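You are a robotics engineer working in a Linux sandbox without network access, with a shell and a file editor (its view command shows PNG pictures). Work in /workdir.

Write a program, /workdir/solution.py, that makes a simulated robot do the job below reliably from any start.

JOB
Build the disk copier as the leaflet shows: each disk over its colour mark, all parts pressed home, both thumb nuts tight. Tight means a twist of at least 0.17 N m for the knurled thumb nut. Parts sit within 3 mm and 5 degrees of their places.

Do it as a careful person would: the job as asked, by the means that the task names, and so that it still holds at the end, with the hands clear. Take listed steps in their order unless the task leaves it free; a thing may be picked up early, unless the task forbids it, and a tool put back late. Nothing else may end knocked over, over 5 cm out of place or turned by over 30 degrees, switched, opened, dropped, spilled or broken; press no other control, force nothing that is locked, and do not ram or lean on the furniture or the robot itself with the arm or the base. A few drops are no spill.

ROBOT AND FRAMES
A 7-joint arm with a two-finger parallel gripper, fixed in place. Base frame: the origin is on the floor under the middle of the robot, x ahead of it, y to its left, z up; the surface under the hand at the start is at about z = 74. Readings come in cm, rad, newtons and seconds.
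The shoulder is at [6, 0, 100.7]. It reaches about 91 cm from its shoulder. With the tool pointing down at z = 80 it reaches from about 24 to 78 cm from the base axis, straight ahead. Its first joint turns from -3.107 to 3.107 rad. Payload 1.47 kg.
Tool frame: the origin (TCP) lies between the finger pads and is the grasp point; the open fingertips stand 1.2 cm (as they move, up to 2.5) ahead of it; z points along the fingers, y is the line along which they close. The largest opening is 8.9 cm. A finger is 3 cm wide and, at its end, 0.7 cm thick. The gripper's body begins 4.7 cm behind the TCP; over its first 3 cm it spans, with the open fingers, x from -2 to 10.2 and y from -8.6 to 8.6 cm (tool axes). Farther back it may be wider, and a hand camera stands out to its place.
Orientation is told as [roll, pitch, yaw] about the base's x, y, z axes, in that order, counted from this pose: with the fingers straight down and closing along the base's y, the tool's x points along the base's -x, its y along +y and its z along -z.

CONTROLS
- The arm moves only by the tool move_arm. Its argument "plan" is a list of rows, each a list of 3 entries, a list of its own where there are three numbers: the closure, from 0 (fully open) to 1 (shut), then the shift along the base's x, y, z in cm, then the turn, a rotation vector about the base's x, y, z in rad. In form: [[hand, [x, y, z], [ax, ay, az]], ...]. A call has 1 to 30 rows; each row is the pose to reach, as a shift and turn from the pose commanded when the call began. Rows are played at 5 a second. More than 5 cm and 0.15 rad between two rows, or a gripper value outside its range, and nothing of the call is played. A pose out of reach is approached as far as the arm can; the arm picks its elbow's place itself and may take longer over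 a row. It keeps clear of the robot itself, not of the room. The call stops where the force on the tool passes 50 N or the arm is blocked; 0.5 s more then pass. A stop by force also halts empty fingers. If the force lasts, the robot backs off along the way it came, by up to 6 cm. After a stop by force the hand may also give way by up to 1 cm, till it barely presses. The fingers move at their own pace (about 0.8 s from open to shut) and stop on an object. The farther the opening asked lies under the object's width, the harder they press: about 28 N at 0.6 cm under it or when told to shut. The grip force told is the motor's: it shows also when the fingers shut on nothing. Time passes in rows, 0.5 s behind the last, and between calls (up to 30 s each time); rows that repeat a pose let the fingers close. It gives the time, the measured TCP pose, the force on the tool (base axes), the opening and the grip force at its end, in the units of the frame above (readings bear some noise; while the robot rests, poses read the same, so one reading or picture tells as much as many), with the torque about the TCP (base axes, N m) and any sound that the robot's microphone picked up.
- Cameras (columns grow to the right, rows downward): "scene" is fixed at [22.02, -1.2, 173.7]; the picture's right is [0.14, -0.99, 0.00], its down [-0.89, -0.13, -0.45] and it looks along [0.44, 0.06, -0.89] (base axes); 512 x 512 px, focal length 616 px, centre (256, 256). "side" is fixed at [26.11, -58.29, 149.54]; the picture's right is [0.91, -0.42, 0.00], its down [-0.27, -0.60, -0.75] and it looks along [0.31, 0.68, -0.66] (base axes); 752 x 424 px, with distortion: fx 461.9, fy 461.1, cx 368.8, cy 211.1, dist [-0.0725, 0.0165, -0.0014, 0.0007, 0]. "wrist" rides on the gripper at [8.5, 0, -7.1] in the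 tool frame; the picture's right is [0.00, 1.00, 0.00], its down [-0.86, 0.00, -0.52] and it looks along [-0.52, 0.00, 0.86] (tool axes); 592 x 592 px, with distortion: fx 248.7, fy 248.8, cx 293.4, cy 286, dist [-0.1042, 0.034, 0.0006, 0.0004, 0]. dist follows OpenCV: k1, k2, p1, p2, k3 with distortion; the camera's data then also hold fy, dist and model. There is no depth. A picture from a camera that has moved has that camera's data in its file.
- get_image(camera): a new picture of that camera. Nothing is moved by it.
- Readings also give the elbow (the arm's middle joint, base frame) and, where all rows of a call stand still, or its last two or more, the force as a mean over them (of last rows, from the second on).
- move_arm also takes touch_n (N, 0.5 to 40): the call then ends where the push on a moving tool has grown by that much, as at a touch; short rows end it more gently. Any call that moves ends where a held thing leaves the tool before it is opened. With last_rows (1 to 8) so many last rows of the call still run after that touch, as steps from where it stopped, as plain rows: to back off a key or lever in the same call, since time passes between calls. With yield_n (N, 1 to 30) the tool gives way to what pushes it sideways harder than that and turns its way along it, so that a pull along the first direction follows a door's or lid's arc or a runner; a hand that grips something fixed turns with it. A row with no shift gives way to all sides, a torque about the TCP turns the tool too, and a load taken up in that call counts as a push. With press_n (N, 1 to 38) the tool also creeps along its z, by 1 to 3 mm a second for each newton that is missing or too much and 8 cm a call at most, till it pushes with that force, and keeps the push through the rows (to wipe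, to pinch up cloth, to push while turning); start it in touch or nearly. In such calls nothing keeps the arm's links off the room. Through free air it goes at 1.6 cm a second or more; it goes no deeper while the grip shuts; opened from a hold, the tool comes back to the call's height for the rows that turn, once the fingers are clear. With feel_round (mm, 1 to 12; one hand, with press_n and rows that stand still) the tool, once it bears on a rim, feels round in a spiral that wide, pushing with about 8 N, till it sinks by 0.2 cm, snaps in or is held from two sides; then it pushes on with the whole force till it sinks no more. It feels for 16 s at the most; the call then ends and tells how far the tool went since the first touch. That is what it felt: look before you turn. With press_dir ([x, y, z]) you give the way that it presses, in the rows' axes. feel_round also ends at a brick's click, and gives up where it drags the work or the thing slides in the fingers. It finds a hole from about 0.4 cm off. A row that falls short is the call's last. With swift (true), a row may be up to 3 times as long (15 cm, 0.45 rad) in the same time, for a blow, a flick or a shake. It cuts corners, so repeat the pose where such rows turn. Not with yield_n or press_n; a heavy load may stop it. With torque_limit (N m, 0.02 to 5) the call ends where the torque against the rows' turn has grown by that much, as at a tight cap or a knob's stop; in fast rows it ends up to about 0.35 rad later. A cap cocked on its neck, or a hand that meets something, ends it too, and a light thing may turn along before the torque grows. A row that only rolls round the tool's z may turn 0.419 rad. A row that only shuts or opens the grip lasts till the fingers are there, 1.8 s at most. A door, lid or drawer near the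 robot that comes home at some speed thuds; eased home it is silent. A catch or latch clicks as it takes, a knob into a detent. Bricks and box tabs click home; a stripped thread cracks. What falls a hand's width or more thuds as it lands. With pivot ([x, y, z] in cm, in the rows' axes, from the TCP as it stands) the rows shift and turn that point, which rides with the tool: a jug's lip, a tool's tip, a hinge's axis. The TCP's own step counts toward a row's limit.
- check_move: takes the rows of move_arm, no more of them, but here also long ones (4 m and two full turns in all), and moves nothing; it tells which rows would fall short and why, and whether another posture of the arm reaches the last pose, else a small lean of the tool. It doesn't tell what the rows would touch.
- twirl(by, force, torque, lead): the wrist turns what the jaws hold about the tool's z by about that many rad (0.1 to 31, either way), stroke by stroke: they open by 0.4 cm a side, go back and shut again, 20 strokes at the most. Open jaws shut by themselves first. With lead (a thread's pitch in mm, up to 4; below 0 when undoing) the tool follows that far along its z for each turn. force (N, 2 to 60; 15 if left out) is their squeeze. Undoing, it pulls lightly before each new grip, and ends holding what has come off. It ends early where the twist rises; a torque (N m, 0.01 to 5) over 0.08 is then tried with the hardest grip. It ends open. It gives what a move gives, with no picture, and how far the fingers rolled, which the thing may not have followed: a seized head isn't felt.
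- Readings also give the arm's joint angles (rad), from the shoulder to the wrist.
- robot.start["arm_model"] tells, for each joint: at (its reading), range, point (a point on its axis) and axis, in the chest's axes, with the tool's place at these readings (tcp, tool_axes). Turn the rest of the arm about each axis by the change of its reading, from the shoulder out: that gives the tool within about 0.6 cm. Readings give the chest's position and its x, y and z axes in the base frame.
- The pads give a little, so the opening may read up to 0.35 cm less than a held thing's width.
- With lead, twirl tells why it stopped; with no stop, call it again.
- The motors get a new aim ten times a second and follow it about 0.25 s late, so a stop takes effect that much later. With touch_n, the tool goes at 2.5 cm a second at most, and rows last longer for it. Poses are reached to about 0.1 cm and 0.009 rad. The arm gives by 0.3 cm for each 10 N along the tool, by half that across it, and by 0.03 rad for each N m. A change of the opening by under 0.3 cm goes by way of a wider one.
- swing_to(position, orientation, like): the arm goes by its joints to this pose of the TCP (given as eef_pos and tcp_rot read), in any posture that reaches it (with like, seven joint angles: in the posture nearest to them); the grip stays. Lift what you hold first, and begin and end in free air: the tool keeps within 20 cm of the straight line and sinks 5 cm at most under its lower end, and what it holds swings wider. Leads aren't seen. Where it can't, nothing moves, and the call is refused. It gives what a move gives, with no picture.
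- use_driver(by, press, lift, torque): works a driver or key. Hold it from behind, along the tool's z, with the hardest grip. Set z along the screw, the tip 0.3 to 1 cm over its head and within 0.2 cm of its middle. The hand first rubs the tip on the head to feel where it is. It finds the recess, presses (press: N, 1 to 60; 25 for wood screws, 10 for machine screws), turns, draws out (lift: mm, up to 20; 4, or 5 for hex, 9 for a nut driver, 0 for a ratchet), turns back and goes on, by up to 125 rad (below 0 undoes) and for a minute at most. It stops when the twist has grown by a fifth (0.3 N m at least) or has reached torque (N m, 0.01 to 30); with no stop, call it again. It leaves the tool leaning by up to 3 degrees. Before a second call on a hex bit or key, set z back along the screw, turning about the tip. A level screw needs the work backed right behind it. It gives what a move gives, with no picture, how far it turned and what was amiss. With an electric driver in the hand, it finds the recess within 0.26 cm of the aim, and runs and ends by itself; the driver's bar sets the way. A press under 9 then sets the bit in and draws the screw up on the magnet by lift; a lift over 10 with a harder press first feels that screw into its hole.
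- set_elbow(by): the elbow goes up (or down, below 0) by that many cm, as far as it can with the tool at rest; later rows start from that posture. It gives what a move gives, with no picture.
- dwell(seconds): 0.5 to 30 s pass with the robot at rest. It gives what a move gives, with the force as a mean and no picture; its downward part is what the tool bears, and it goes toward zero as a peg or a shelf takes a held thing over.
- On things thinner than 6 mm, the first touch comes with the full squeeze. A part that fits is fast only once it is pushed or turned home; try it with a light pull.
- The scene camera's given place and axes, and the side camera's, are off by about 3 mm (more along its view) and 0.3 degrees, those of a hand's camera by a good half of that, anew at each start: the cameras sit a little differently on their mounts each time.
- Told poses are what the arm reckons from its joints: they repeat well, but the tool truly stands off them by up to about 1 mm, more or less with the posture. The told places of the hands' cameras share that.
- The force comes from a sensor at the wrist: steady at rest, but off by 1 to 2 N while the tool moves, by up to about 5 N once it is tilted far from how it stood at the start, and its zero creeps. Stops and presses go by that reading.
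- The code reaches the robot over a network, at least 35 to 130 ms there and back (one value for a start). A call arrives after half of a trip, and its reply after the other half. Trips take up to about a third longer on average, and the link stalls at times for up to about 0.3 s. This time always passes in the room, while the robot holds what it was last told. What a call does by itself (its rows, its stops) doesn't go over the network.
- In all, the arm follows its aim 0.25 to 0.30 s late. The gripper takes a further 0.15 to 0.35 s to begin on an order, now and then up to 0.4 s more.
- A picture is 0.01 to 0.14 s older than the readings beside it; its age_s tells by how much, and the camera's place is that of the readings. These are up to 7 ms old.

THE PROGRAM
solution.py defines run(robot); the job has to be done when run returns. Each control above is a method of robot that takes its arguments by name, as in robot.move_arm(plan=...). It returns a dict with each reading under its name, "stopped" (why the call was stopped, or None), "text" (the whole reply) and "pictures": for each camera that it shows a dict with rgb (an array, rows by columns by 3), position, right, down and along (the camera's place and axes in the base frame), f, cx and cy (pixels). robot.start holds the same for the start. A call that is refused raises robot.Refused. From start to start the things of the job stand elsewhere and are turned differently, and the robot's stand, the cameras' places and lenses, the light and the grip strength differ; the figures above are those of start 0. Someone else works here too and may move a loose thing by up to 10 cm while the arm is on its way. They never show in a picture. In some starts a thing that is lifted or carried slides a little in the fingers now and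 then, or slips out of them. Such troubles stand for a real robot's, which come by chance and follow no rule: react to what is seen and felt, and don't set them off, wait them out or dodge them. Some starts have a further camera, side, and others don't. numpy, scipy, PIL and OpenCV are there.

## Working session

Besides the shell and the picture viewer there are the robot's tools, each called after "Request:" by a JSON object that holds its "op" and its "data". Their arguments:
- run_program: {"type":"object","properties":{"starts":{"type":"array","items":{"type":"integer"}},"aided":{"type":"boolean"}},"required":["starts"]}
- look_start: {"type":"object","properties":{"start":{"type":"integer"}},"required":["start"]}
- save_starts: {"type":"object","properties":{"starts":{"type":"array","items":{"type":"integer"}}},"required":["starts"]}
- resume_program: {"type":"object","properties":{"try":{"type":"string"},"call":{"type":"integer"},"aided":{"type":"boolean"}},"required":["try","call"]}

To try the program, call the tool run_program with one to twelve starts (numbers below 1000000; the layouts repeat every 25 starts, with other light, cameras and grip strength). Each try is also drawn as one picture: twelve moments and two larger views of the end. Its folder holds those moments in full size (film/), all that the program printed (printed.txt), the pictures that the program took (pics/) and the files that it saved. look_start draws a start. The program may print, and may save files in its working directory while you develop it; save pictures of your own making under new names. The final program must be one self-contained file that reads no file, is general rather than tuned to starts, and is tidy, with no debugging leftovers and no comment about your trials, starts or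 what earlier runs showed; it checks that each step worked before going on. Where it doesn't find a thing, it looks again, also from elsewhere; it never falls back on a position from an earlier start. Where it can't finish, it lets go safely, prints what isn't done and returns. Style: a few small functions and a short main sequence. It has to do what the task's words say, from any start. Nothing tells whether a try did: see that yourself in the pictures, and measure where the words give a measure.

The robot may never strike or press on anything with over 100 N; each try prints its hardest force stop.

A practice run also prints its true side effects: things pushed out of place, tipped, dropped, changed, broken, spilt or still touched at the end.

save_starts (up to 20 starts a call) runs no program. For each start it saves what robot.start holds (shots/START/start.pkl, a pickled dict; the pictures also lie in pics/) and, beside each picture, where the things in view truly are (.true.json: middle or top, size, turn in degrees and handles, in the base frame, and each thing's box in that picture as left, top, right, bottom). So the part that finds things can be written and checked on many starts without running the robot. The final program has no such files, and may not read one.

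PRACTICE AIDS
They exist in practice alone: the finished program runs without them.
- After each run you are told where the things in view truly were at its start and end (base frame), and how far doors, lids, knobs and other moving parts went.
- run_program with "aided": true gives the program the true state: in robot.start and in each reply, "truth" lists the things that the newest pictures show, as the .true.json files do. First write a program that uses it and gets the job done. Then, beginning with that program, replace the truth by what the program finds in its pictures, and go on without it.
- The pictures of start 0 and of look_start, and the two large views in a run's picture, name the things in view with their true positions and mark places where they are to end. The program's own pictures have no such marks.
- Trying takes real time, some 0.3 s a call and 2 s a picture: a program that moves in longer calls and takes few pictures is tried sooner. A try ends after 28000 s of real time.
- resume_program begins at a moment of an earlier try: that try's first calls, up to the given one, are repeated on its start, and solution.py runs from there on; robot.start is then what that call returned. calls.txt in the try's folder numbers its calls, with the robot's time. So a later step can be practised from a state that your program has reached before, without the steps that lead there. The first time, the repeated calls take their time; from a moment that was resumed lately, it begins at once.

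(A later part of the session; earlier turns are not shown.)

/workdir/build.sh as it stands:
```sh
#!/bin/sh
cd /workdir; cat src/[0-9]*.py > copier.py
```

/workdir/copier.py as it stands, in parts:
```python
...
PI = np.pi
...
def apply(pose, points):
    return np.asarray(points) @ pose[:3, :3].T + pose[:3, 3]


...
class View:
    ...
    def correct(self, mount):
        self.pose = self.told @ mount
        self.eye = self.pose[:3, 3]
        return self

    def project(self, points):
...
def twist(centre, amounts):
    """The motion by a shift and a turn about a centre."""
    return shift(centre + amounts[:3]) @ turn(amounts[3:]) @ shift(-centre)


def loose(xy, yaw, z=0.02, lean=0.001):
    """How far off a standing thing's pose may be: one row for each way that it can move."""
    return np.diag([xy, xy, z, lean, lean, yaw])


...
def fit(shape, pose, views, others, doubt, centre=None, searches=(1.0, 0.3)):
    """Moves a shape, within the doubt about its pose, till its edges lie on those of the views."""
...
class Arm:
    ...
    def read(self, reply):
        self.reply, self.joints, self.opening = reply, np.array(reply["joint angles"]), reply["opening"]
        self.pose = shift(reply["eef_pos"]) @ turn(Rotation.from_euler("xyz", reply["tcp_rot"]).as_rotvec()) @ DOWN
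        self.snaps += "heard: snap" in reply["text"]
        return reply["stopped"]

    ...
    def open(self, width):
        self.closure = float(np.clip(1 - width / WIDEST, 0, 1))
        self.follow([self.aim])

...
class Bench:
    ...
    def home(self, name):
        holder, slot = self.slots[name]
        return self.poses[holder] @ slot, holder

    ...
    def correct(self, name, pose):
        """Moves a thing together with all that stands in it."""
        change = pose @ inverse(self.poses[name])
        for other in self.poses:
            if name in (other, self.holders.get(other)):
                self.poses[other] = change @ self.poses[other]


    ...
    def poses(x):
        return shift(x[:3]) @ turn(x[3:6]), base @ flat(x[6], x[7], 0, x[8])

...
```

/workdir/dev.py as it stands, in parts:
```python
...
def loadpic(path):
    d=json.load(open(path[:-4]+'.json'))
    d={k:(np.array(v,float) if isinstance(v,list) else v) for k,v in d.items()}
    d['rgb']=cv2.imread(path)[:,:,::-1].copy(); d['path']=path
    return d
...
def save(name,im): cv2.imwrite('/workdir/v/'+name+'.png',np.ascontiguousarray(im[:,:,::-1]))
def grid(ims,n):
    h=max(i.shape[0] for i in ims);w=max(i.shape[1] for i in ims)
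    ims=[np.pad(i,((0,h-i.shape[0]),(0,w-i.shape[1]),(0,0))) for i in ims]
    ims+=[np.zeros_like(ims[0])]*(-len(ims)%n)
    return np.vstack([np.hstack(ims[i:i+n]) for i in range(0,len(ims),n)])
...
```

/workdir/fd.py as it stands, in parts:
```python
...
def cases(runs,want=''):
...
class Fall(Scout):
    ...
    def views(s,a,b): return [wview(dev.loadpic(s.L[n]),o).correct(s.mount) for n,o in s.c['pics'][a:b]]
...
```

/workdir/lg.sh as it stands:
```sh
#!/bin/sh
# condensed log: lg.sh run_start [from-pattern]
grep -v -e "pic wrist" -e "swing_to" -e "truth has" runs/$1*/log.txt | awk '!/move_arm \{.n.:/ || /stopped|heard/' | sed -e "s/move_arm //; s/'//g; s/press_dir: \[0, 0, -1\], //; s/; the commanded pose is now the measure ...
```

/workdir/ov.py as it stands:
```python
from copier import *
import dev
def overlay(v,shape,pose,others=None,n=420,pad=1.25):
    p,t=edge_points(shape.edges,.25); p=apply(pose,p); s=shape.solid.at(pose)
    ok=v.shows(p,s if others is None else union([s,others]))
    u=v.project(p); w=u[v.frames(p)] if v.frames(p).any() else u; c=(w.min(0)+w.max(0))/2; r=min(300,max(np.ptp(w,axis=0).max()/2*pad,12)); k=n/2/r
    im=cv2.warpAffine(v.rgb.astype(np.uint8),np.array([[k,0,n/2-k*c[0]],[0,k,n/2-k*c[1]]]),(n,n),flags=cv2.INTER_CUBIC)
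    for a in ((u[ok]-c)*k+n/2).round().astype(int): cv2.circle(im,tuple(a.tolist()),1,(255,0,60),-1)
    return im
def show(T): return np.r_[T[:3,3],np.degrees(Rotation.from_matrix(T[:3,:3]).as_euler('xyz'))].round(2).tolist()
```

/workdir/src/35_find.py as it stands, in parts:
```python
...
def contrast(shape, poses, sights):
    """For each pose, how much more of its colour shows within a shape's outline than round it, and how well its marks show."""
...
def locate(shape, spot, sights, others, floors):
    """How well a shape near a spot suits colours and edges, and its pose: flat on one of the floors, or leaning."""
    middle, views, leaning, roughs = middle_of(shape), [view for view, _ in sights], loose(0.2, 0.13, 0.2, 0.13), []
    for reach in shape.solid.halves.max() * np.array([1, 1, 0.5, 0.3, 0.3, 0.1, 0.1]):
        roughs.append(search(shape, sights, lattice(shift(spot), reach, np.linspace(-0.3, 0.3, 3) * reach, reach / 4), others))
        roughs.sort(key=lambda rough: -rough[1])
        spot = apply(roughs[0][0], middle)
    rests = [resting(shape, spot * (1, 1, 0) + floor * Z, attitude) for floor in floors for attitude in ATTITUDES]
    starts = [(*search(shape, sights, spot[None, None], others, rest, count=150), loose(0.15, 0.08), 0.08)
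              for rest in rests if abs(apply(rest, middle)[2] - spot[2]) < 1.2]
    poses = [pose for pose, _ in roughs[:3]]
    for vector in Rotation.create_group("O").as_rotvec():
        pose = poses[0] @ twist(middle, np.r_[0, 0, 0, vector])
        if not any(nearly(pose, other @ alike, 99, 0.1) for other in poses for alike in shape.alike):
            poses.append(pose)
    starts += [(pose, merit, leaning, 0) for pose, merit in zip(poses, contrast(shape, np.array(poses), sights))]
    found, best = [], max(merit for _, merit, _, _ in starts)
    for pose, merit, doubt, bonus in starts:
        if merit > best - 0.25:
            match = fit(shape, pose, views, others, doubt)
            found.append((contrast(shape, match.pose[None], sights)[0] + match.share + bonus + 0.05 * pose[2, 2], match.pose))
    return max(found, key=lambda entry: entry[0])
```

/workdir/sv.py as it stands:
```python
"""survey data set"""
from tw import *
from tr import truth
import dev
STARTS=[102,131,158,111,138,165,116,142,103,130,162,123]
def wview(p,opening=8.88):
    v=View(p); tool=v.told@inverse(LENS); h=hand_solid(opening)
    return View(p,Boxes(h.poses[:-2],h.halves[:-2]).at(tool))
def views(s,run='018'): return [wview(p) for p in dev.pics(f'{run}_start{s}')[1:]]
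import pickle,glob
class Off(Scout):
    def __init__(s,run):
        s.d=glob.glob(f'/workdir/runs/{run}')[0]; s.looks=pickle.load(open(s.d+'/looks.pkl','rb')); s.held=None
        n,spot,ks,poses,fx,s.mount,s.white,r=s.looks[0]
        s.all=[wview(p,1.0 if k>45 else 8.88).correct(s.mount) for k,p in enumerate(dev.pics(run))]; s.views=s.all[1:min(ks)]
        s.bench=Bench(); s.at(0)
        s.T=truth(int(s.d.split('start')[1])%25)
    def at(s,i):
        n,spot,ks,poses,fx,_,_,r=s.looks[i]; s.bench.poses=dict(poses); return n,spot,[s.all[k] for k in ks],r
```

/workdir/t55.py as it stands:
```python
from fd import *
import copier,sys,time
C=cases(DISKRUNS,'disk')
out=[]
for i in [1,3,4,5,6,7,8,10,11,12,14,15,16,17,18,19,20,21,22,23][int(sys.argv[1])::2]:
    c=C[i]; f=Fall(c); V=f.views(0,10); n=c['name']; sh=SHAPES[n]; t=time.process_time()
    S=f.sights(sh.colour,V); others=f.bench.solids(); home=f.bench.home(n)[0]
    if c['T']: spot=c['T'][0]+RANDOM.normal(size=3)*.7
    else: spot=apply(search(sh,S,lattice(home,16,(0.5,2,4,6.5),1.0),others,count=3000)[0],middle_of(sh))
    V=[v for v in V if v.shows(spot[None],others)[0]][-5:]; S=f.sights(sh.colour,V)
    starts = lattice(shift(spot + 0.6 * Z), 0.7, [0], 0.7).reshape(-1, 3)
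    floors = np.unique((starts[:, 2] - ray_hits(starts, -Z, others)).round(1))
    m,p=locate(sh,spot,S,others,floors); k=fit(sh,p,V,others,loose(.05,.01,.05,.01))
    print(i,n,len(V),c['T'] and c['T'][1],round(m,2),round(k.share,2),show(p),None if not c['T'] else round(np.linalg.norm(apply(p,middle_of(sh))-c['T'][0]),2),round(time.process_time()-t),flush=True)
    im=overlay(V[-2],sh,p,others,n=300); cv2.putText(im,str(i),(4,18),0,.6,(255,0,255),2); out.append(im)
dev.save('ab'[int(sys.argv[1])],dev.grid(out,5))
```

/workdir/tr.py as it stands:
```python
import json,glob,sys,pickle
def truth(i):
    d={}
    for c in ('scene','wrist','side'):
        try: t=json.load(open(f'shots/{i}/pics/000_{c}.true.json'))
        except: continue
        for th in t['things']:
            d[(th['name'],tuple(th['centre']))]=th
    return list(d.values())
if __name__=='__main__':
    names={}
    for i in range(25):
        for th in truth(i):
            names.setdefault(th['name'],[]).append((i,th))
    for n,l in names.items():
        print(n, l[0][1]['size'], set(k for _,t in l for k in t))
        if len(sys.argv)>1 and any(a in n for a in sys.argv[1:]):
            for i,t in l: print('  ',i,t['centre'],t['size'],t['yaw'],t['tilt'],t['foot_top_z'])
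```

View /workdir/v/a.png

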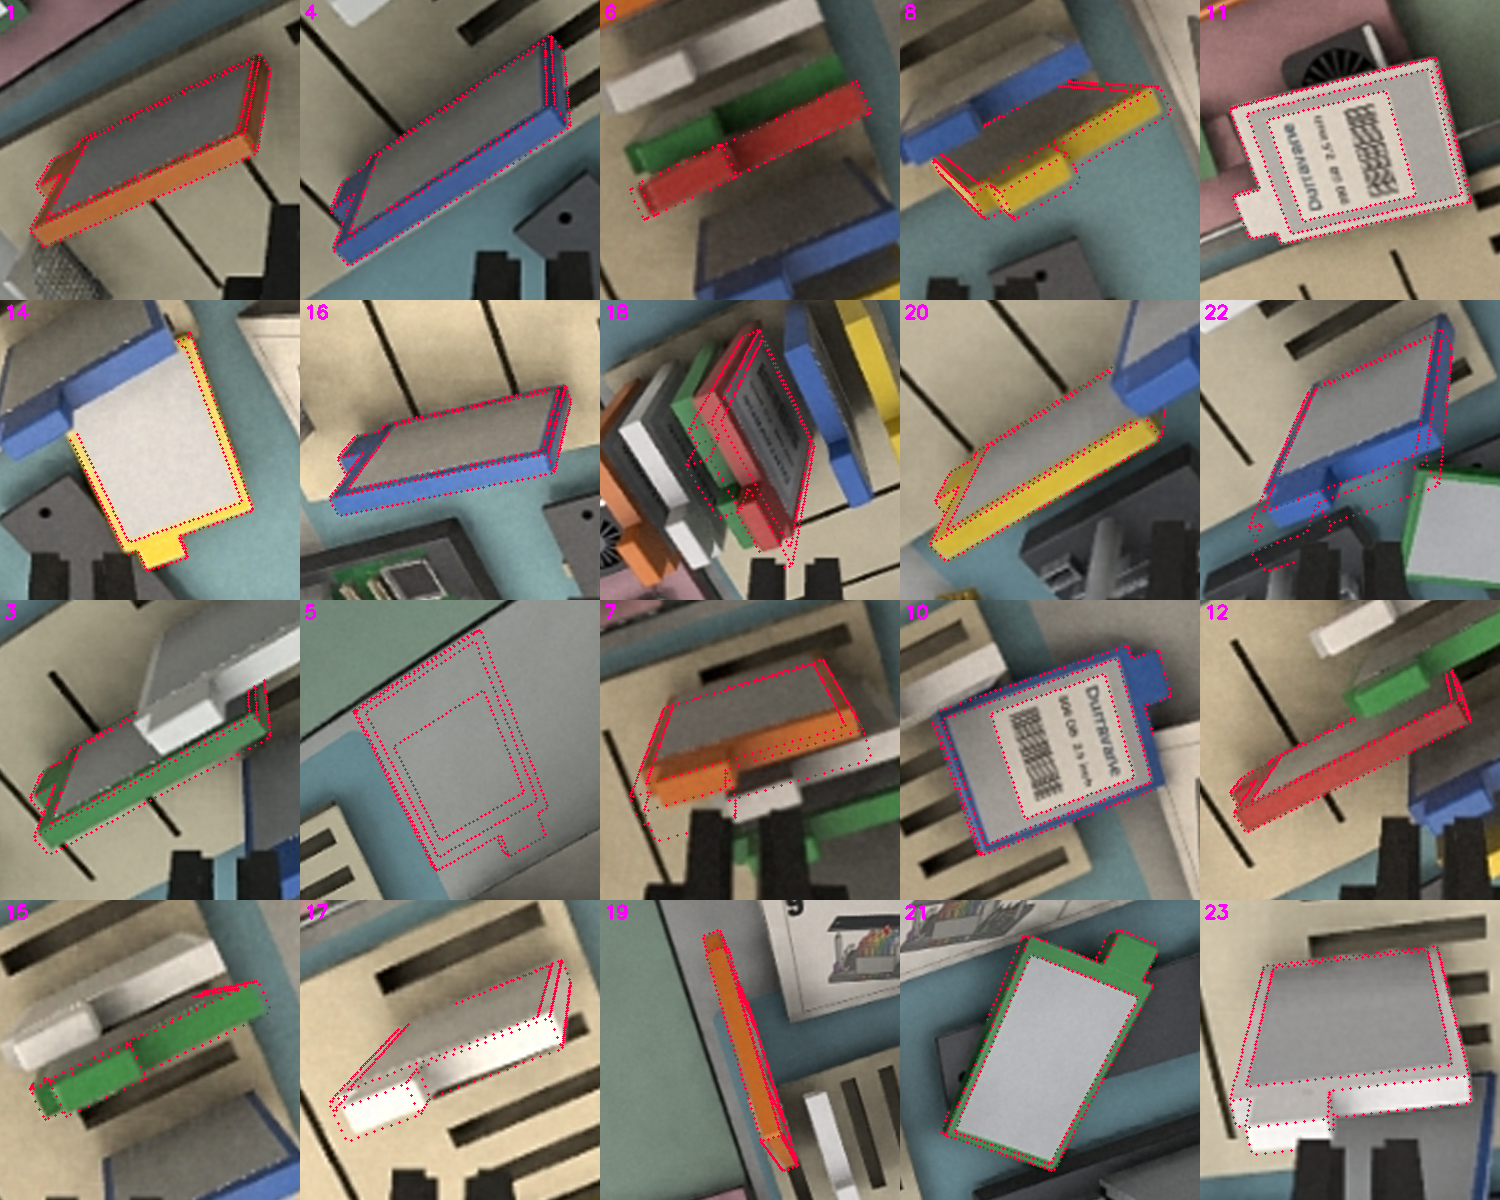

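```bash
cd /workdir && python3 - <<'E'
p='src/35_find.py'; s=open(p).read()
old=s[s.index('    found, best = [], max(merit for _, merit, _, _ in starts)'):]
new='''
    def fitted(pose, doubt, bonus):
        match = fit(shape, pose, views, others, doubt)
        return contrast(shape, match.pose[None], sights)[0] + match.share + bonus + 0.05 * pose[2, 2], match.pose

    best = max(merit for _, merit, _, _ in starts)
    found = [fitted(pose, doubt, bonus) for pose, merit, doubt, bonus in starts if merit > best - 0.25]
    for _ in range(2):
        pose = max(found, key=lambda entry: entry[0])[1]
        sliding = loose(0.03, 0.02, 0.03, 0.02)
        sliding[:3, :3] += (0.2 * shape.solid.halves[0] * pose[:3, :3]).T
        found += [fitted(pose @ twist(shape.solid.poses[0, :3, 3], np.r_[0, 0, 0, PI * axis]), sliding, 0) for axis in (0 * X, X, Y, Z)]
    return max(found, key=lambda entry: entry[0])

'''
s=s.replace(old,new)
open(p,'w').write(s)
E
./build.sh; sed -i 's/lattice(home,16,/lattice(home,9,/' t55.py; (python3 t55.py 0 > /tmp/a.txt &  python3 t55.py 1 > /tmp/b.txt; wait); cat /tmp/a.txt /tmp/b.txt | sort -n; python3 -c "
import cv2,numpy as np
cv2.imwrite('v/a.png',np.vstack([cv2.imread('v/a.png'),cv2.imread('v/b.png')]))"
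```

```text
1 orange disk 4 90 1.58 0.76 [65.56, 16.98, 79.3, 90.0, -0.0, -94.39] 0.06 20
3 green disk 5 90 1.41 0.79 [70.2, 12.45, 79.32, 90.14, -0.07, -93.96] 0.05 20
4 blue disk 5 90 1.47 0.78 [69.52, 7.66, 79.3, 90.0, -0.32, -94.1] 0.03 21
5 white disk 5 None 0.84 0.19 [81.86, 21.75, 74.46, 21.12, 90.0, -69.12] None 27
6 red disk 4 11 1.52 0.83 [71.72, 26.24, 75.85, 1.31, -11.06, -88.15] 0.18 16
7 orange disk 4 0 1.35 0.82 [69.78, 32.78, 75.7, 0.1, 0.26, -91.55] 0.23 14
8 yellow disk 5 13 1.24 0.75 [70.82, 21.46, 75.09, -12.44, -0.07, -90.18] 0.21 22
10 blue disk 5 100 1.58 0.79 [71.38, 27.15, 77.07, 173.86, -79.77, -0.4] 0.22 20
11 white disk 5 None 1.56 0.84 [68.33, 37.29, 76.7, 80.42, -81.09, -89.06] None 24
12 red disk 5 90 1.41 0.82 [71.27, 21.4, 79.32, 90.0, -0.0, -90.73] 0.1 20
14 yellow disk 5 90 1.53 0.81 [71.84, 16.47, 76.11, 0.67, 89.11, -97.63] 0.15 18
15 green disk 5 9 1.41 0.82 [70.76, 23.84, 75.56, -5.8, -7.1, -90.23] 0.06 21
16 blue disk 5 90 1.56 0.8 [65.36, 18.53, 79.29, 90.01, -0.01, -89.89] 0.09 21
17 white disk 5 None 1.46 0.79 [71.44, 26.22, 75.06, 10.13, -2.3, -90.21] None 30
18 red disk 4 8 1.29 0.79 [68.37, 21.62, 75.18, 0.39, -8.05, -88.58] 0.15 21
19 orange disk 3 111 1.45 0.77 [69.2, 28.85, 80.9, -111.22, -0.2, -88.62] 0.07 15
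20 yellow disk 5 90 1.42 0.69 [64.66, 17.03, 79.31, 90.01, 0.0, -88.67] 0.12 21
21 green disk 5 90 1.4 0.7 [65.46, 10.57, 76.3, -91.6, 89.0, -127.96] 0.15 19
22 blue disk 5 12 1.27 0.74 [68.64, 19.27, 75.1, 11.91, -0.15, -88.27] 0.15 19
23 white disk 5 None 1.48 0.72 [66.18, 25.37, 75.8, 0.02, 0.03, -88.71] None 25
```

```bash
cd /workdir; cat > t56.py <<'E'
from fd import *
C=cases(THIN,'stick'); out=[]
def crop(v,P,r=45,n=270):
    c=v.project(P); k=n/2/r
    return cv2.warpAffine(v.rgb,np.array([[k,0,n/2-k*c[0]],[0,k,n/2-k*c[1]]]),(n,n),flags=cv2.INTER_CUBIC)
for c in C:
    f=Fall(c); print(c['run'],len(c['pics']),c['T']); V=f.views(len(c['pics'])-4,99)
    out+=[crop(v,c['T'][0]) for v in V]
    # as it stood in the tray
    ns=sorted(n for n in f.L if n<c['call'])[-2:]
    out+=[crop(wview(dev.loadpic(f.L[n])).correct(f.mount),apply(f.bench.home('boot stick')[0],3*Z)) for n in ns]
dev.save('a',dev.grid(out,6))
E
python3 t56.py
```

```text
024_start326 18 (array([ 45.507, -22.796,  74.4  ]), 90)
024_start328 18 (array([ 54.297, -21.8  ,  76.2  ]), 90)
024_start343 18 (array([ 54.499, -15.493,  74.4  ]), 90)
024_start348 18 (array([ 32.006, -25.   ,  74.4  ]), 90)
```

View /workdir/v/a.png

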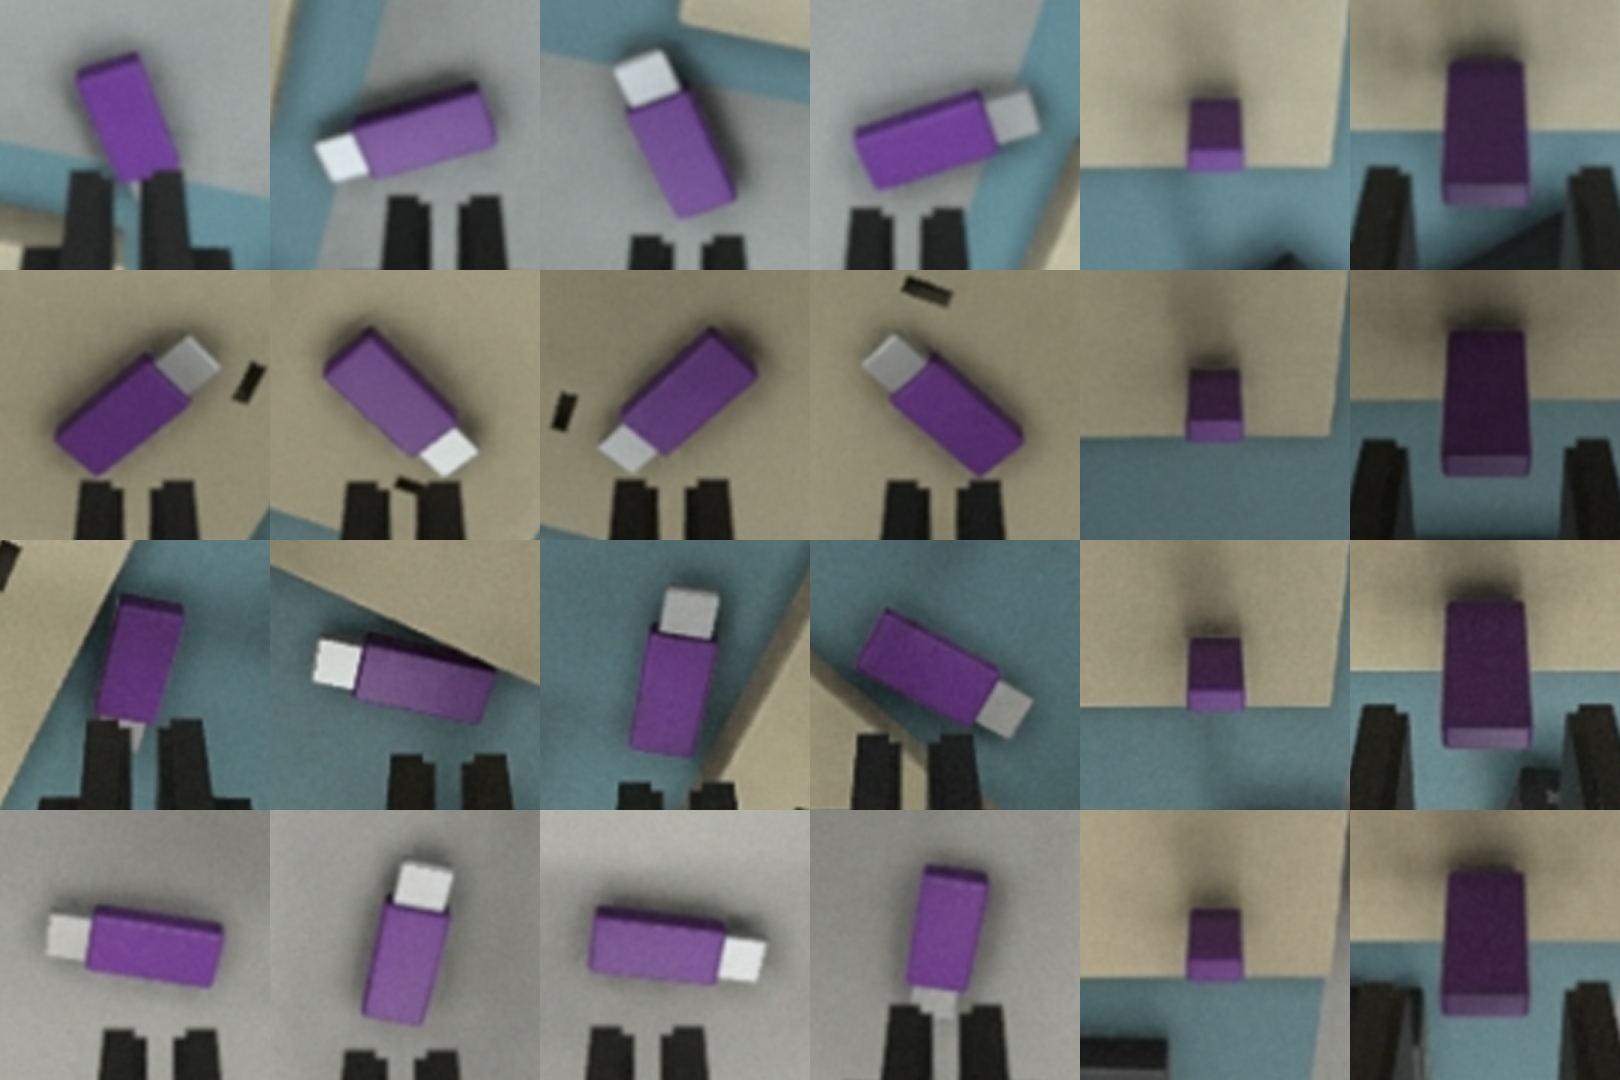

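```bash
cd /workdir && for s in 328 348 343 326; do echo == $s; ./lg.sh 024_start$s | awk '/DROP boot/{f=1} /RESULT boot/{f=0} f' | grep -v -E "^refit (base|tray|rack)" | cut -c1-220 | tail -n +4; done; cat t46.py
```

```text
== 328
AGAIN boot stick call 334
locate boot stick [ 54.3 -21.8  76.3] 4 1.49 [52.19,-20.81,76.18,22.91,-90.0,132.45] T [0.08,-0.06,0.02] yaw -87.4 tilt 90 cpu 12.4
FOUND boot stick [52.19,-20.81,76.18,22.91,-90.0,132.45] None T [0.08,-0.06,0.02] yaw -87.4 tilt 90
PLAN boot stick inf 0 None None cpu 0.4
ASIDE boot stick
PLAN boot stick 12.21 1.64 [2.72,0.0,3.93,0.0,67.5,0.0] 0 cpu 0.4
refit boot stick [-0.0,-0.09,0.04,-0.7,0.0,-0.0] 0.79 71 T [0.02,-0.1,0.02] yaw -84.1 tilt 90
refit boot stick [0.0,0.11,-0.01,0.28,0.0,0.0] 0.82 139 T [0.07,-0.01,0.01] yaw 75.2 tilt 90
  #407 {touch_n: 6,n: 4,d: [-0.05,-0.08,-1.07]} [55.71,-22.5,78.87] F [-1.0,0.4,-0.6] M [-0.01,-0.11,0.01] o 2.4 0.0
inhand same [0.54,0.57,0.58]  T [0.0,-0.06,0.05] yaw 0.4 tilt 0
inhand same [0.57,0.6,0.59]  T [0.05,0.03,0.09] yaw 0.4 tilt 0
  #416 {touch_n: 6,n: 3,d: [0.02,-0.08,-0.0]} [52.83,-21.93,81.18] F [0.0,0.0,-0.9] M [0.13,0.09,0.0] o 1.68 27.8
  #417 {touch_n: 4,n: 11,d: [-0.0,-0.0,-2.2]} [52.86,-21.95,78.96] F [-0.1,0.0,-0.7] M [0.11,0.07,0.0] o 1.68 27.7
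  #418 {touch_n: 4,n: 7,d: [0.0,0.0,-0.68]} [52.87,-21.97,78.85] F [-0.2,0.4,-0.1] M [0.13,0.08,0.0] o 1.68 28.0 row 4: touch the 
lowered [-0.04,0.04,-0.03,-0.05,0.03,-0.13]
refit boot stick [0.02,-0.02,-0.0,0.02,-0.01,-0.0] 0.82 68 T [0.07,-0.13,-0.03] yaw 0.4 tilt 0
PLAN boot stick 3.72 1.64 [1.01,0.0,4.65,-0.0,-15.0,180.0] 0 cpu 0.8
refit boot stick [0.03,-0.0,-0.0,0.0,0.01,0.0] 0.87 70 T [0.0,-0.12,-0.03] yaw 0.5 tilt 0
refit boot stick [0.01,-0.01,-0.0,0.02,-0.01,0.0] 0.8 140 T [0.05,-0.11,-0.03] yaw 0.4 tilt 0
  #429 {touch_n: 6,n: 6,d: [-0.04,-0.01,-3.32]} [52.82,-20.2,79.69] F [0.2,0.2,-0.4] M [-0.01,0.05,0.01] o 2.4 0.0
inhand same [0.67,0.68,0.75]  T [0.07,0.05,-0.01] yaw -0.0 tilt 0
inhand same [0.72,0.71,0.77]  T [0.11,0.0,0.05] yaw 0.7 tilt 0
  #436 {touch_n: 6,n: 3,d: [-0.07,-0.02,0.0]} [36.22,-5.35,83.52] F [-0.8,0.5,-0.9] M [-0.04,-0.1,0.03] o 1.73 28.6
  #437 {touch_n: 4,n: 11,d: [0.0,0.0,-2.2]} [36.12,-5.42,81.87] F [-1.0,0.4,-1.2] M [-0.07,0.0,0.04] o 1.73 27.7 row 9: touch the 
  #438 {touch_n: 12,n: 10,d: [0.0,0.0,-1.09]} [36.14,-5.42,81.35] F [-1.0,0.3,0.2] M [-0.04,0.01,0.04] o 1.73 28.3 heard: snap row 8: touch the 
lowered [-0.06,-0.05,-0.03,0.04,0.17,0.13]
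== 348
AGAIN boot stick call 849
locate boot stick [ 32.  -24.3  74.9] 4 1.56 [31.62,-27.28,74.4,-61.81,90.0,20.57] T [0.09,0.07,0.0] yaw -65.6 tilt 90 cpu 7.6
FOUND boot stick [31.62,-27.28,74.4,-61.81,90.0,20.57] None T [0.09,0.07,0.0] yaw -65.6 tilt 90
PLAN boot stick 11.93 1.64 [-2.16,0.0,4.1,0.0,-22.5,0.0] 0 cpu 0.3
ASIDE boot stick
PLAN boot stick 11.69 1.64 [-2.46,0.0,4.19,0.0,-37.5,0.0] 0 cpu 0.3
refit boot stick [-0.0,0.1,0.04,0.27,-0.0,-0.0] 0.85 70 T [0.17,0.02,0.0] yaw -66.1 tilt 90
refit boot stick [0.0,-0.03,-0.08,-0.08,0.0,0.0] 0.7 138 T [0.16,0.1,0.0] yaw -53.7 tilt 90
  #922 {touch_n: 6,n: 3,d: [0.01,-0.08,-0.52]} [32.14,-23.13,76.83] F [-0.4,-0.2,-0.4] M [-0.04,0.01,0.09] o 2.4 0.2
slide 0.11
inhand [0.0,0.0,0.11,-0.0,0.0,0.0] [0.72,0.85,0.87] TAKEN T [-0.05,-0.05,-0.0] yaw 0.0 tilt 1
inhand same [0.85,0.84,0.87]  T [0.01,-0.03,-0.01] yaw 0.0 tilt 1
  #929 {touch_n: 6,n: 3,d: [0.07,0.05,0.0]} [50.95,-26.16,81.41] F [-0.3,-0.4,-0.6] M [-0.01,-0.02,0.07] o 1.68 27.8
  #930 {touch_n: 4,n: 11,d: [-0.0,0.0,-2.2]} [51.02,-26.12,79.95] F [-0.5,0.0,0.3] M [-0.03,0.01,0.05] o 1.68 27.4 row 9: touch the 
  #931 {touch_n: 4,n: 12,d: [0.0,0.0,-1.42]} [50.97,-26.08,79.94] F [-0.4,0.3,0.4] M [-0.03,-0.01,0.06] o 1.68 28.2 row 4: touch the 
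inhand same [0.87,0.86,0.88]  T [-0.01,-0.03,0.02] yaw 0.0 tilt 1
  #934 {touch_n: 6,n: 3,d: [-0.01,-0.0,0.01]} [50.96,-26.13,81.43] F [-0.5,0.0,-0.5] M [-0.05,-0.04,0.08] o 1.68 27.4
  #935 {touch_n: 4,n: 11,d: [-0.0,0.0,-2.2]} [50.99,-26.12,79.93] F [-0.5,0.3,0.2] M [-0.05,-0.04,0.08] o 1.68 28.6 row 8: touch the 
  #936 {touch_n: 4,n: 12,d: [0.0,0.0,-1.41]} [50.98,-26.11,79.93] F [-0.5,0.1,0.0] M [-0.09,-0.02,0.06] o 1.68 27.5 row 3: touch the 
inhand same [0.84,0.84,0.86]  T [0.04,-0.05,-0.04] yaw -0.0 tilt 1
  #939 {touch_n: 6,n: 3,d: [0.05,-0.02,0.01]} [51.02,-26.11,81.41] F [-0.4,-0.2,-0.4] M [-0.02,-0.02,0.06] o 1.68 28.1
  #940 {touch_n: 4,n: 11,d: [-0.0,0.0,-2.2]} [50.99,-26.17,79.96] F [-0.1,0.1,-0.1] M [-0.04,-0.02,0.05] o 1.68 27.7 row 8: touch the 
  #941 {touch_n: 4,n: 12,d: [0.0,0.0,-1.42]} [50.98,-26.17,79.96] F [-0.3,0.5,0.4] M [-0.07,0.0,0.05] o 1.68 28.0 row 3: touch the 
inhand same [0.85,0.84,0.89]  T [-0.05,-0.01,-0.01] yaw -0.0 tilt 1
  #944 {touch_n: 6,n: 3,d: [-0.15,-0.04,-0.01]} [50.86,-26.26,81.4] F [-0.4,-0.1,-0.8] M [-0.05,-0.03,0.08] o 1.68 27.9
  #945 {touch_n: 4,n: 11,d: [-0.0,0.0,-2.2]} [50.85,-26.25,79.37] F [1.4,-2.0,1.0] M [-0.14,-0.1,0.13] o 1.68 27.9
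  #946 {touch_n: 4,n: 8,d: [0.0,0.0,-0.84]} [50.89,-26.25,79.17] F [-0.1,-0.1,0.2] M [-0.07,-0.04,0.07] o 1.68 27.9 row 2: touch the 
lowered [0.03,-0.06,0.03,0.07,0.14,0.02]
refit boot stick [-0.02,0.06,-0.0,-0.03,-0.02,-0.0] 0.87 68 T [-0.0,-0.01,-0.04] yaw -0.0 tilt 0
PLAN boot stick 3.72 1.64 [1.01,0.0,4.65,-0.0,-15.0,180.0] 0 cpu 0.7
refit boot stick [-0.04,0.05,0.0,-0.02,-0.02,0.0] 0.71 71 T [0.05,0.13,-0.04] yaw -0.1 tilt 0
refit boot stick [-0.06,0.01,0.0,-0.02,-0.04,-0.0] 0.77 140 T [0.01,0.08,-0.04] yaw -0.2 tilt 0
  #956 {touch_n: 6,n: 6,d: [0.04,0.06,-3.32]} [50.89,-29.82,79.68] F [-0.2,-0.3,-0.5] M [0.05,-0.03,-0.03] o 2.4 0.1
inhand same [0.75,0.77,0.8]  T [0.03,0.04,-0.01] yaw 0.3 tilt 1
inhand same [0.73,0.75,0.82]  T [0.04,0.14,-0.0] yaw 0.3 tilt 1
  #964 {touch_n: 6,n: 3,d: [0.03,0.06,0.0]} [54.33,0.34,83.44] F [0.0,-0.5,-0.4] M [0.05,-0.01,-0.02] o 1.68 27.9
  #965 {touch_n: 4,n: 11,d: [-0.0,0.0,-2.2]} [54.38,0.36,82.16] F [-0.2,-0.2,-0.5] M [0.0,-0.08,-0.02] o 1.68 28.1 row 7: touch the 
  #966 {touch_n: 12,n: 12,d: [0.0,0.0,-1.37]} [54.38,0.34,81.37] F [-0.5,-0.6,0.5] M [0.0,-0.03,-0.03] o 1.68 27.8 heard: snap row 12: touch the
lowered [0.06,-0.03,-0.02,0.04,0.12,0.15]
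== 343
locate boot stick [ 53.6 -15.8  74.6] 4 1.39 [56.73,-14.83,74.39,-52.98,-90.0,69.19] T [-0.09,-0.04,0.01] yaw -55.2 tilt 90 cpu 11.6
FOUND boot stick [56.73,-14.83,74.39,-52.98,-90.0,69.19] None T [-0.09,-0.04,0.01] yaw -55.2 tilt 90
PLAN boot stick inf 0 None None cpu 0.4
ASIDE boot stick
PLAN boot stick inf 0 None None cpu 0.4
PLAN boot stick inf 0 None None cpu 3.8
ASIDE left nut
PLAN left nut 5.28 2.4 [0.0,0.5,2.95,0.0,0.0,90.0] 24 cpu 8.1
refit left nut [0.01,-0.02,-0.0,-0.0,-0.0,-0.02] 0.86 63
refit left nut [-0.01,0.01,-0.0,-0.0,-0.0,-0.01] 0.91 61
refit left nut [0.0,-0.0,-0.0,-0.0,-0.0,-0.01] 0.88 124
  #634 {touch_n: 6,n: 4,d: [0.0,-0.01,-1.85]} [60.97,-12.92,76.94] F [0.1,0.3,-0.9] M [-0.07,0.01,0.0] o 3.2 0.0
inhand same [0.84,0.84,0.9] 
  #641 {touch_n: 3,n: 11,d: [0.0,0.0,-2.2]} [59.25,-27.07,78.74] F [-0.2,0.2,-0.4] M [-0.03,0.03,0.0] o 2.21 27.9 row 9: touch the 
refit left nut [0.03,0.03,-0.0,-0.0,-0.0,0.03] 0.92 62
PLAN boot stick inf 0 None None cpu 0.3
ASIDE boot stick
PLAN boot stick inf 0 None None cpu 0.3
PLAN boot stick inf 0 None None cpu 3.6
PRINT Trouble with the boot stick: the fingers cannot get at the boot stick.
== 326
AGAIN boot stick call 588
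locate boot stick [ 44.7 -23.3  74.3] 4 1.44 [42.78,-24.63,74.39,75.42,-90.0,139.12] T [0.89,0.57,0.01] yaw 52.9 tilt 90 cpu 12.5
FOUND boot stick [42.78,-24.63,74.39,75.42,-90.0,139.12] None T [0.89,0.57,0.01] yaw 52.9 tilt 90
PLAN boot stick inf 0 None None cpu 0.5
ASIDE boot stick
PLAN boot stick 13.06 1.64 [2.72,0.0,3.93,0.0,67.5,0.0] 0 cpu 0.5
refit boot stick [-0.0,-0.0,-0.12,0.4,0.0,-0.0] 0.72 71 T [0.99,0.62,0.01] yaw 43.8 tilt 90
refit boot stick [-0.0,0.05,0.07,-0.16,0.0,-0.0] 0.61 140 T [0.9,0.63,0.01] yaw 42.8 tilt 90
  #660 {touch_n: 6,n: 4,d: [0.1,-0.01,-1.08]} [46.02,-22.46,77.09] F [-0.6,-0.9,1.1] M [0.16,-0.15,0.0] o 2.39 0.0
inhand same [0.52,0.5,0.57]  T [0.03,-0.07,1.14] yaw 1.0 tilt 179
inhand same [0.57,0.55,0.55]  T [0.02,-0.02,1.13] yaw 0.9 tilt 180
  #668 {touch_n: 6,n: 3,d: [0.07,-0.06,-0.0]} [52.81,-27.3,81.22] F [0.9,0.2,-1.6] M [0.21,0.03,0.15] o 1.68 24.7
  #669 {touch_n: 4,n: 11,d: [-0.0,-0.0,-2.2]} [52.79,-27.29,79.04] F [1.2,-0.1,-1.2] M [0.17,0.05,0.18] o 1.68 24.7
  #670 {touch_n: 4,n: 7,d: [0.0,0.0,-0.69]} [52.74,-27.27,78.63] F [0.8,0.5,-0.6] M [0.18,0.04,0.16] o 1.68 24.7 row 7: touch the 
lowered [-0.02,-0.04,-0.31,0.16,0.21,0.17]
refit boot stick [0.01,0.03,-0.0,-0.01,0.01,0.0] 0.65 68 T [-0.02,-0.07,0.77] yaw 0.9 tilt 180
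PLAN boot stick 3.72 1.64 [1.01,0.0,4.65,-0.0,-15.0,180.0] 0 cpu 0.6
refit boot stick [0.03,-0.04,-0.0,0.02,0.02,-0.0] 0.7 70 T [-0.06,-0.05,0.76] yaw 0.9 tilt 180
refit boot stick [0.03,-0.03,-0.0,0.02,0.01,-0.0] 0.68 140 T [-0.04,-0.02,0.77] yaw 0.9 tilt 180
  #681 {touch_n: 6,n: 6,d: [-0.02,-0.04,-3.32]} [52.71,-25.59,79.66] F [-0.5,0.0,-0.7] M [0.03,-0.09,0.0] o 2.39 0.1
slide -0.23
inhand [0.0,0.0,-0.23,0.0,0.0,0.0] [0.48,0.63,0.69] TAKEN T [-0.05,-0.05,1.11] yaw -0.1 tilt 180
inhand same [0.65,0.63,0.75]  T [-0.05,-0.03,1.11] yaw -0.2 tilt 180
  #688 {touch_n: 6,n: 3,d: [0.01,0.02,0.0]} [34.66,0.12,83.66] F [-0.1,-1.0,-0.3] M [0.15,-0.02,-0.01] o 1.68 25.0
  #689 {touch_n: 4,n: 11,d: [-0.0,0.0,-2.2]} [34.73,0.14,81.49] F [-0.4,-1.1,-0.4] M [0.17,-0.07,-0.01] o 1.68 24.6
  #690 {touch_n: 12,n: 6,d: [0.0,0.0,-0.49]} [34.76,0.09,81.24] F [-0.3,-0.5,4.8] M [0.16,0.01,0.0] o 1.68 24.7
lowered [0.08,-0.01,-0.36,0.06,-0.05,-0.01]
  #698 {touch_n: 4,n: 13,d: [0.0,0.0,-3.0]} [34.02,0.86,84.36] F [-1.1,-0.2,0.1] M [0.0,-0.14,0.03] o 0.0 18.9 row 9: touch the 
  #699 {touch_n: 20,n: 19,d: [0.0,0.0,-2.5]} [34.46,0.77,84.33] F [-0.9,-0.1,0.8] M [-0.01,-0.15,0.03] o 0.0 20.2 row 8: touch the 
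pressed 0.709501808683143
PRINT Trouble with the boot stick: the boot stick does not go home.
"""offline: can fallen parts be taken to seat or home?"""
from dx import *
import pickle,sys,time,warnings; warnings.simplefilter('ignore')
class O(Job):
    def __init__(s,d,f):
        s.bench=pickle.load(open(f,'rb'))[0]; s.linkage=Linkage(pickle.load(open(f'shots/{int(d[-3:])%25}/start.pkl','rb'))); s.shoulder=s.linkage.points[0]; s.missed=[]
        s.arm=type('A',(),{'look':lambda s:None})()
    def pick(s,n,p): s.n=n; print('      ',n,round(p.cost,1),show(p.tool@DOWN),end=' -> ')
    def set_down(s,pose,h=None): s.bench.put(s.n,pose,h); print(show(pose),h)
    def sight(s,*a): pass
def state(r,n):
    d=f'runs/{r}'; k=[l.split()[-1] for l in open(d+'/log.txt') if l.startswith('STEP '+n)][0]; return O(d,f'{d}/state_{k}.pkl')
def drop(o,n,rng,atts):
    b=o.bench; home=b.poses[n][:3,3]; obs=b.solids(n)
    for _ in range(3000):
        xy=home[:2]+rng.normal(size=2)*9; A=turn(rng.uniform(-PI,PI)*Z)@ATTITUDES[rng.choice(atts)]
        z=TABLE+30-ray_hits(np.r_[xy,TABLE+30][None],-Z,obs)[0]
        if z>TABLE+2: continue
        p=resting(SHAPES[n],np.r_[xy,z],A); s=SHAPES[n].solid.at(shift(0.05*Z)@p)
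        if gap(s.poses[None],s.halves,obs)[0]>0: return p
if __name__=='__main__':
  rng=np.random.default_rng(1)
  for n,atts in (('yellow disk',[3,4]),('inner memory',[3,4]),('dust filter',[3,4]),('boot stick',[3,4]),('front wall',[1,2]),('fan',[3,4])):
    for r in sys.argv[1:]:
      for t in range(3):
        o=state(r,n); p=drop(o,n,rng,atts); o.bench.put(n,p); t0=time.time()
        a=o.plan_fitting(n)[0]
        h=np.inf
        if n in o.bench.slots:
            hp=o.bench.home(n)[0]; goals=np.array([hp@k for k in SHAPES[n].alike]); h=o.plan(n,grasps_of(n),goals,np.zeros(len(goals)),3).cost
        print(n,r,show(p),'seat',round(a.cost,1),'home',round(h,1),round(time.time()-t0),flush=True)
```

```bash
cd /workdir && grep -h -E "^AT (battery|cell holder|tray|rack)" runs/023_start*/log.txt runs/020_start*/log.txt | awk '{printf "%s", $0 " | "} /cell/{print ""}' | sed -e 's/AT //g; s/, 74.0, [-0-9.]*, [-0-9.]*,/ /g' | cut -c1-200; python3 - <<'E'
from tr import truth
for i in range(0,25,3):
    print(i,[(t['name'],t['centre'][:2].round().tolist() if hasattr(t['centre'],'round') else t['centre'][:2],t['yaw']) for t in truth(i) if 'batt' in t['name'] or 'cell' in t['name']])
E
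```

```text
tray [62.29, -29.51  -90.01] | rack [62.5, 17.52  -89.22] | battery [53.69, -61.26  89.79] | cell holder [53.68, -43.78  -88.69] | 
tray [62.25, -34.62  -90.15] | rack [61.34, 11.8  -93.81] | battery [53.51, -66.38  90.78] | cell holder [50.06, -48.91  -83.35] | 
tray [62.33, -24.35  -90.72] | rack [62.39, 21.3  -89.36] | battery [55.47, -48.09  -166.21] | cell holder [53.68, -38.6  89.47] | 
tray [62.34, -24.35  -90.66] | rack [62.4, 21.3  -89.36] | battery [53.61, -56.32  -86.59] | cell holder [53.61, -38.59  89.05] | 
tray [55.51, -22.36  -92.28] | rack [62.43, 27.44  -90.3] | battery [53.37, -51.37  90.93] | cell holder [53.55, -33.91  -91.39] | 
tray [57.28, -24.51  -91.2] | rack [62.31, 22.64  -90.03] | battery [53.34, -56.25  -90.11] | cell holder [61.09, -37.83  75.5] | 
tray [62.14, -24.51  -88.02] | rack [62.33, 22.64  -89.95] | battery [53.79, -56.25  -88.21] | cell holder [42.9, -41.14  -15.13] | 
tray [61.93, -25.21  -91.77] | rack [59.36, 22.57  -88.49] | battery [53.21, -56.17  -88.45] | cell holder [53.5, -38.7  91.53] | 
tray [60.49, -33.57  -88.93] | rack [62.29, 12.57  -90.05] | battery [53.5, -66.38  91.38] | cell holder [54.88, -47.6  83.31] | 
tray [67.23, -18.7  -89.16] | rack [60.97, 26.52  -88.94] | tray [67.13, -18.69  -89.03] | rack [60.89, 26.37  -88.52] | tray [67.35, -18.77  -89.12] | rack [61.01, 26.62  -88.66] | battery [58.56, -5
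tray [62.37, -34.53  -90.01] | rack [61.88, 12.05  -88.41] | battery [53.76, -66.43  90.81] | cell holder [53.59, -48.84  -90.23] | 
tray [-19.67, -57.19  179.76] | rack [27.5, -57.32  179.81] | battery [-51.38, -48.49  -179.71] | cell holder [-31.77, -36.72  142.79] | 
tray [62.24, -24.57  -90.08] | rack [61.76, 21.7  -89.66] | battery [53.62, -56.28  91.3] | cell holder [53.54, -38.81  -89.76] | 
tray [61.01, -25.56  -90.26] | rack [59.35, 22.71  -89.09] | battery [53.76, -56.12  90.74] | cell holder [53.61, -38.65  -90.62] | 
tray [-19.72, -57.36  179.99] | rack [27.51, -57.36  179.94] | battery [-51.44, -48.58  1.0] | cell holder [-34.03, -48.6  177.16] | 
tray [67.08, -13.94  -91.15] | rack [54.59, 29.02  -77.49] | battery [58.47, -46.31  -87.58] | cell holder [58.66, -28.87  92.21] | 
tray [56.69, -25.73  -94.07] | rack [60.05, 22.52  -90.85] | battery [53.41, -56.33  -89.5] | cell holder [53.47, -38.81  89.06] | 
0 []
3 []
6 []
9 []
12 []
15 []
18 []
21 []
24 []
```

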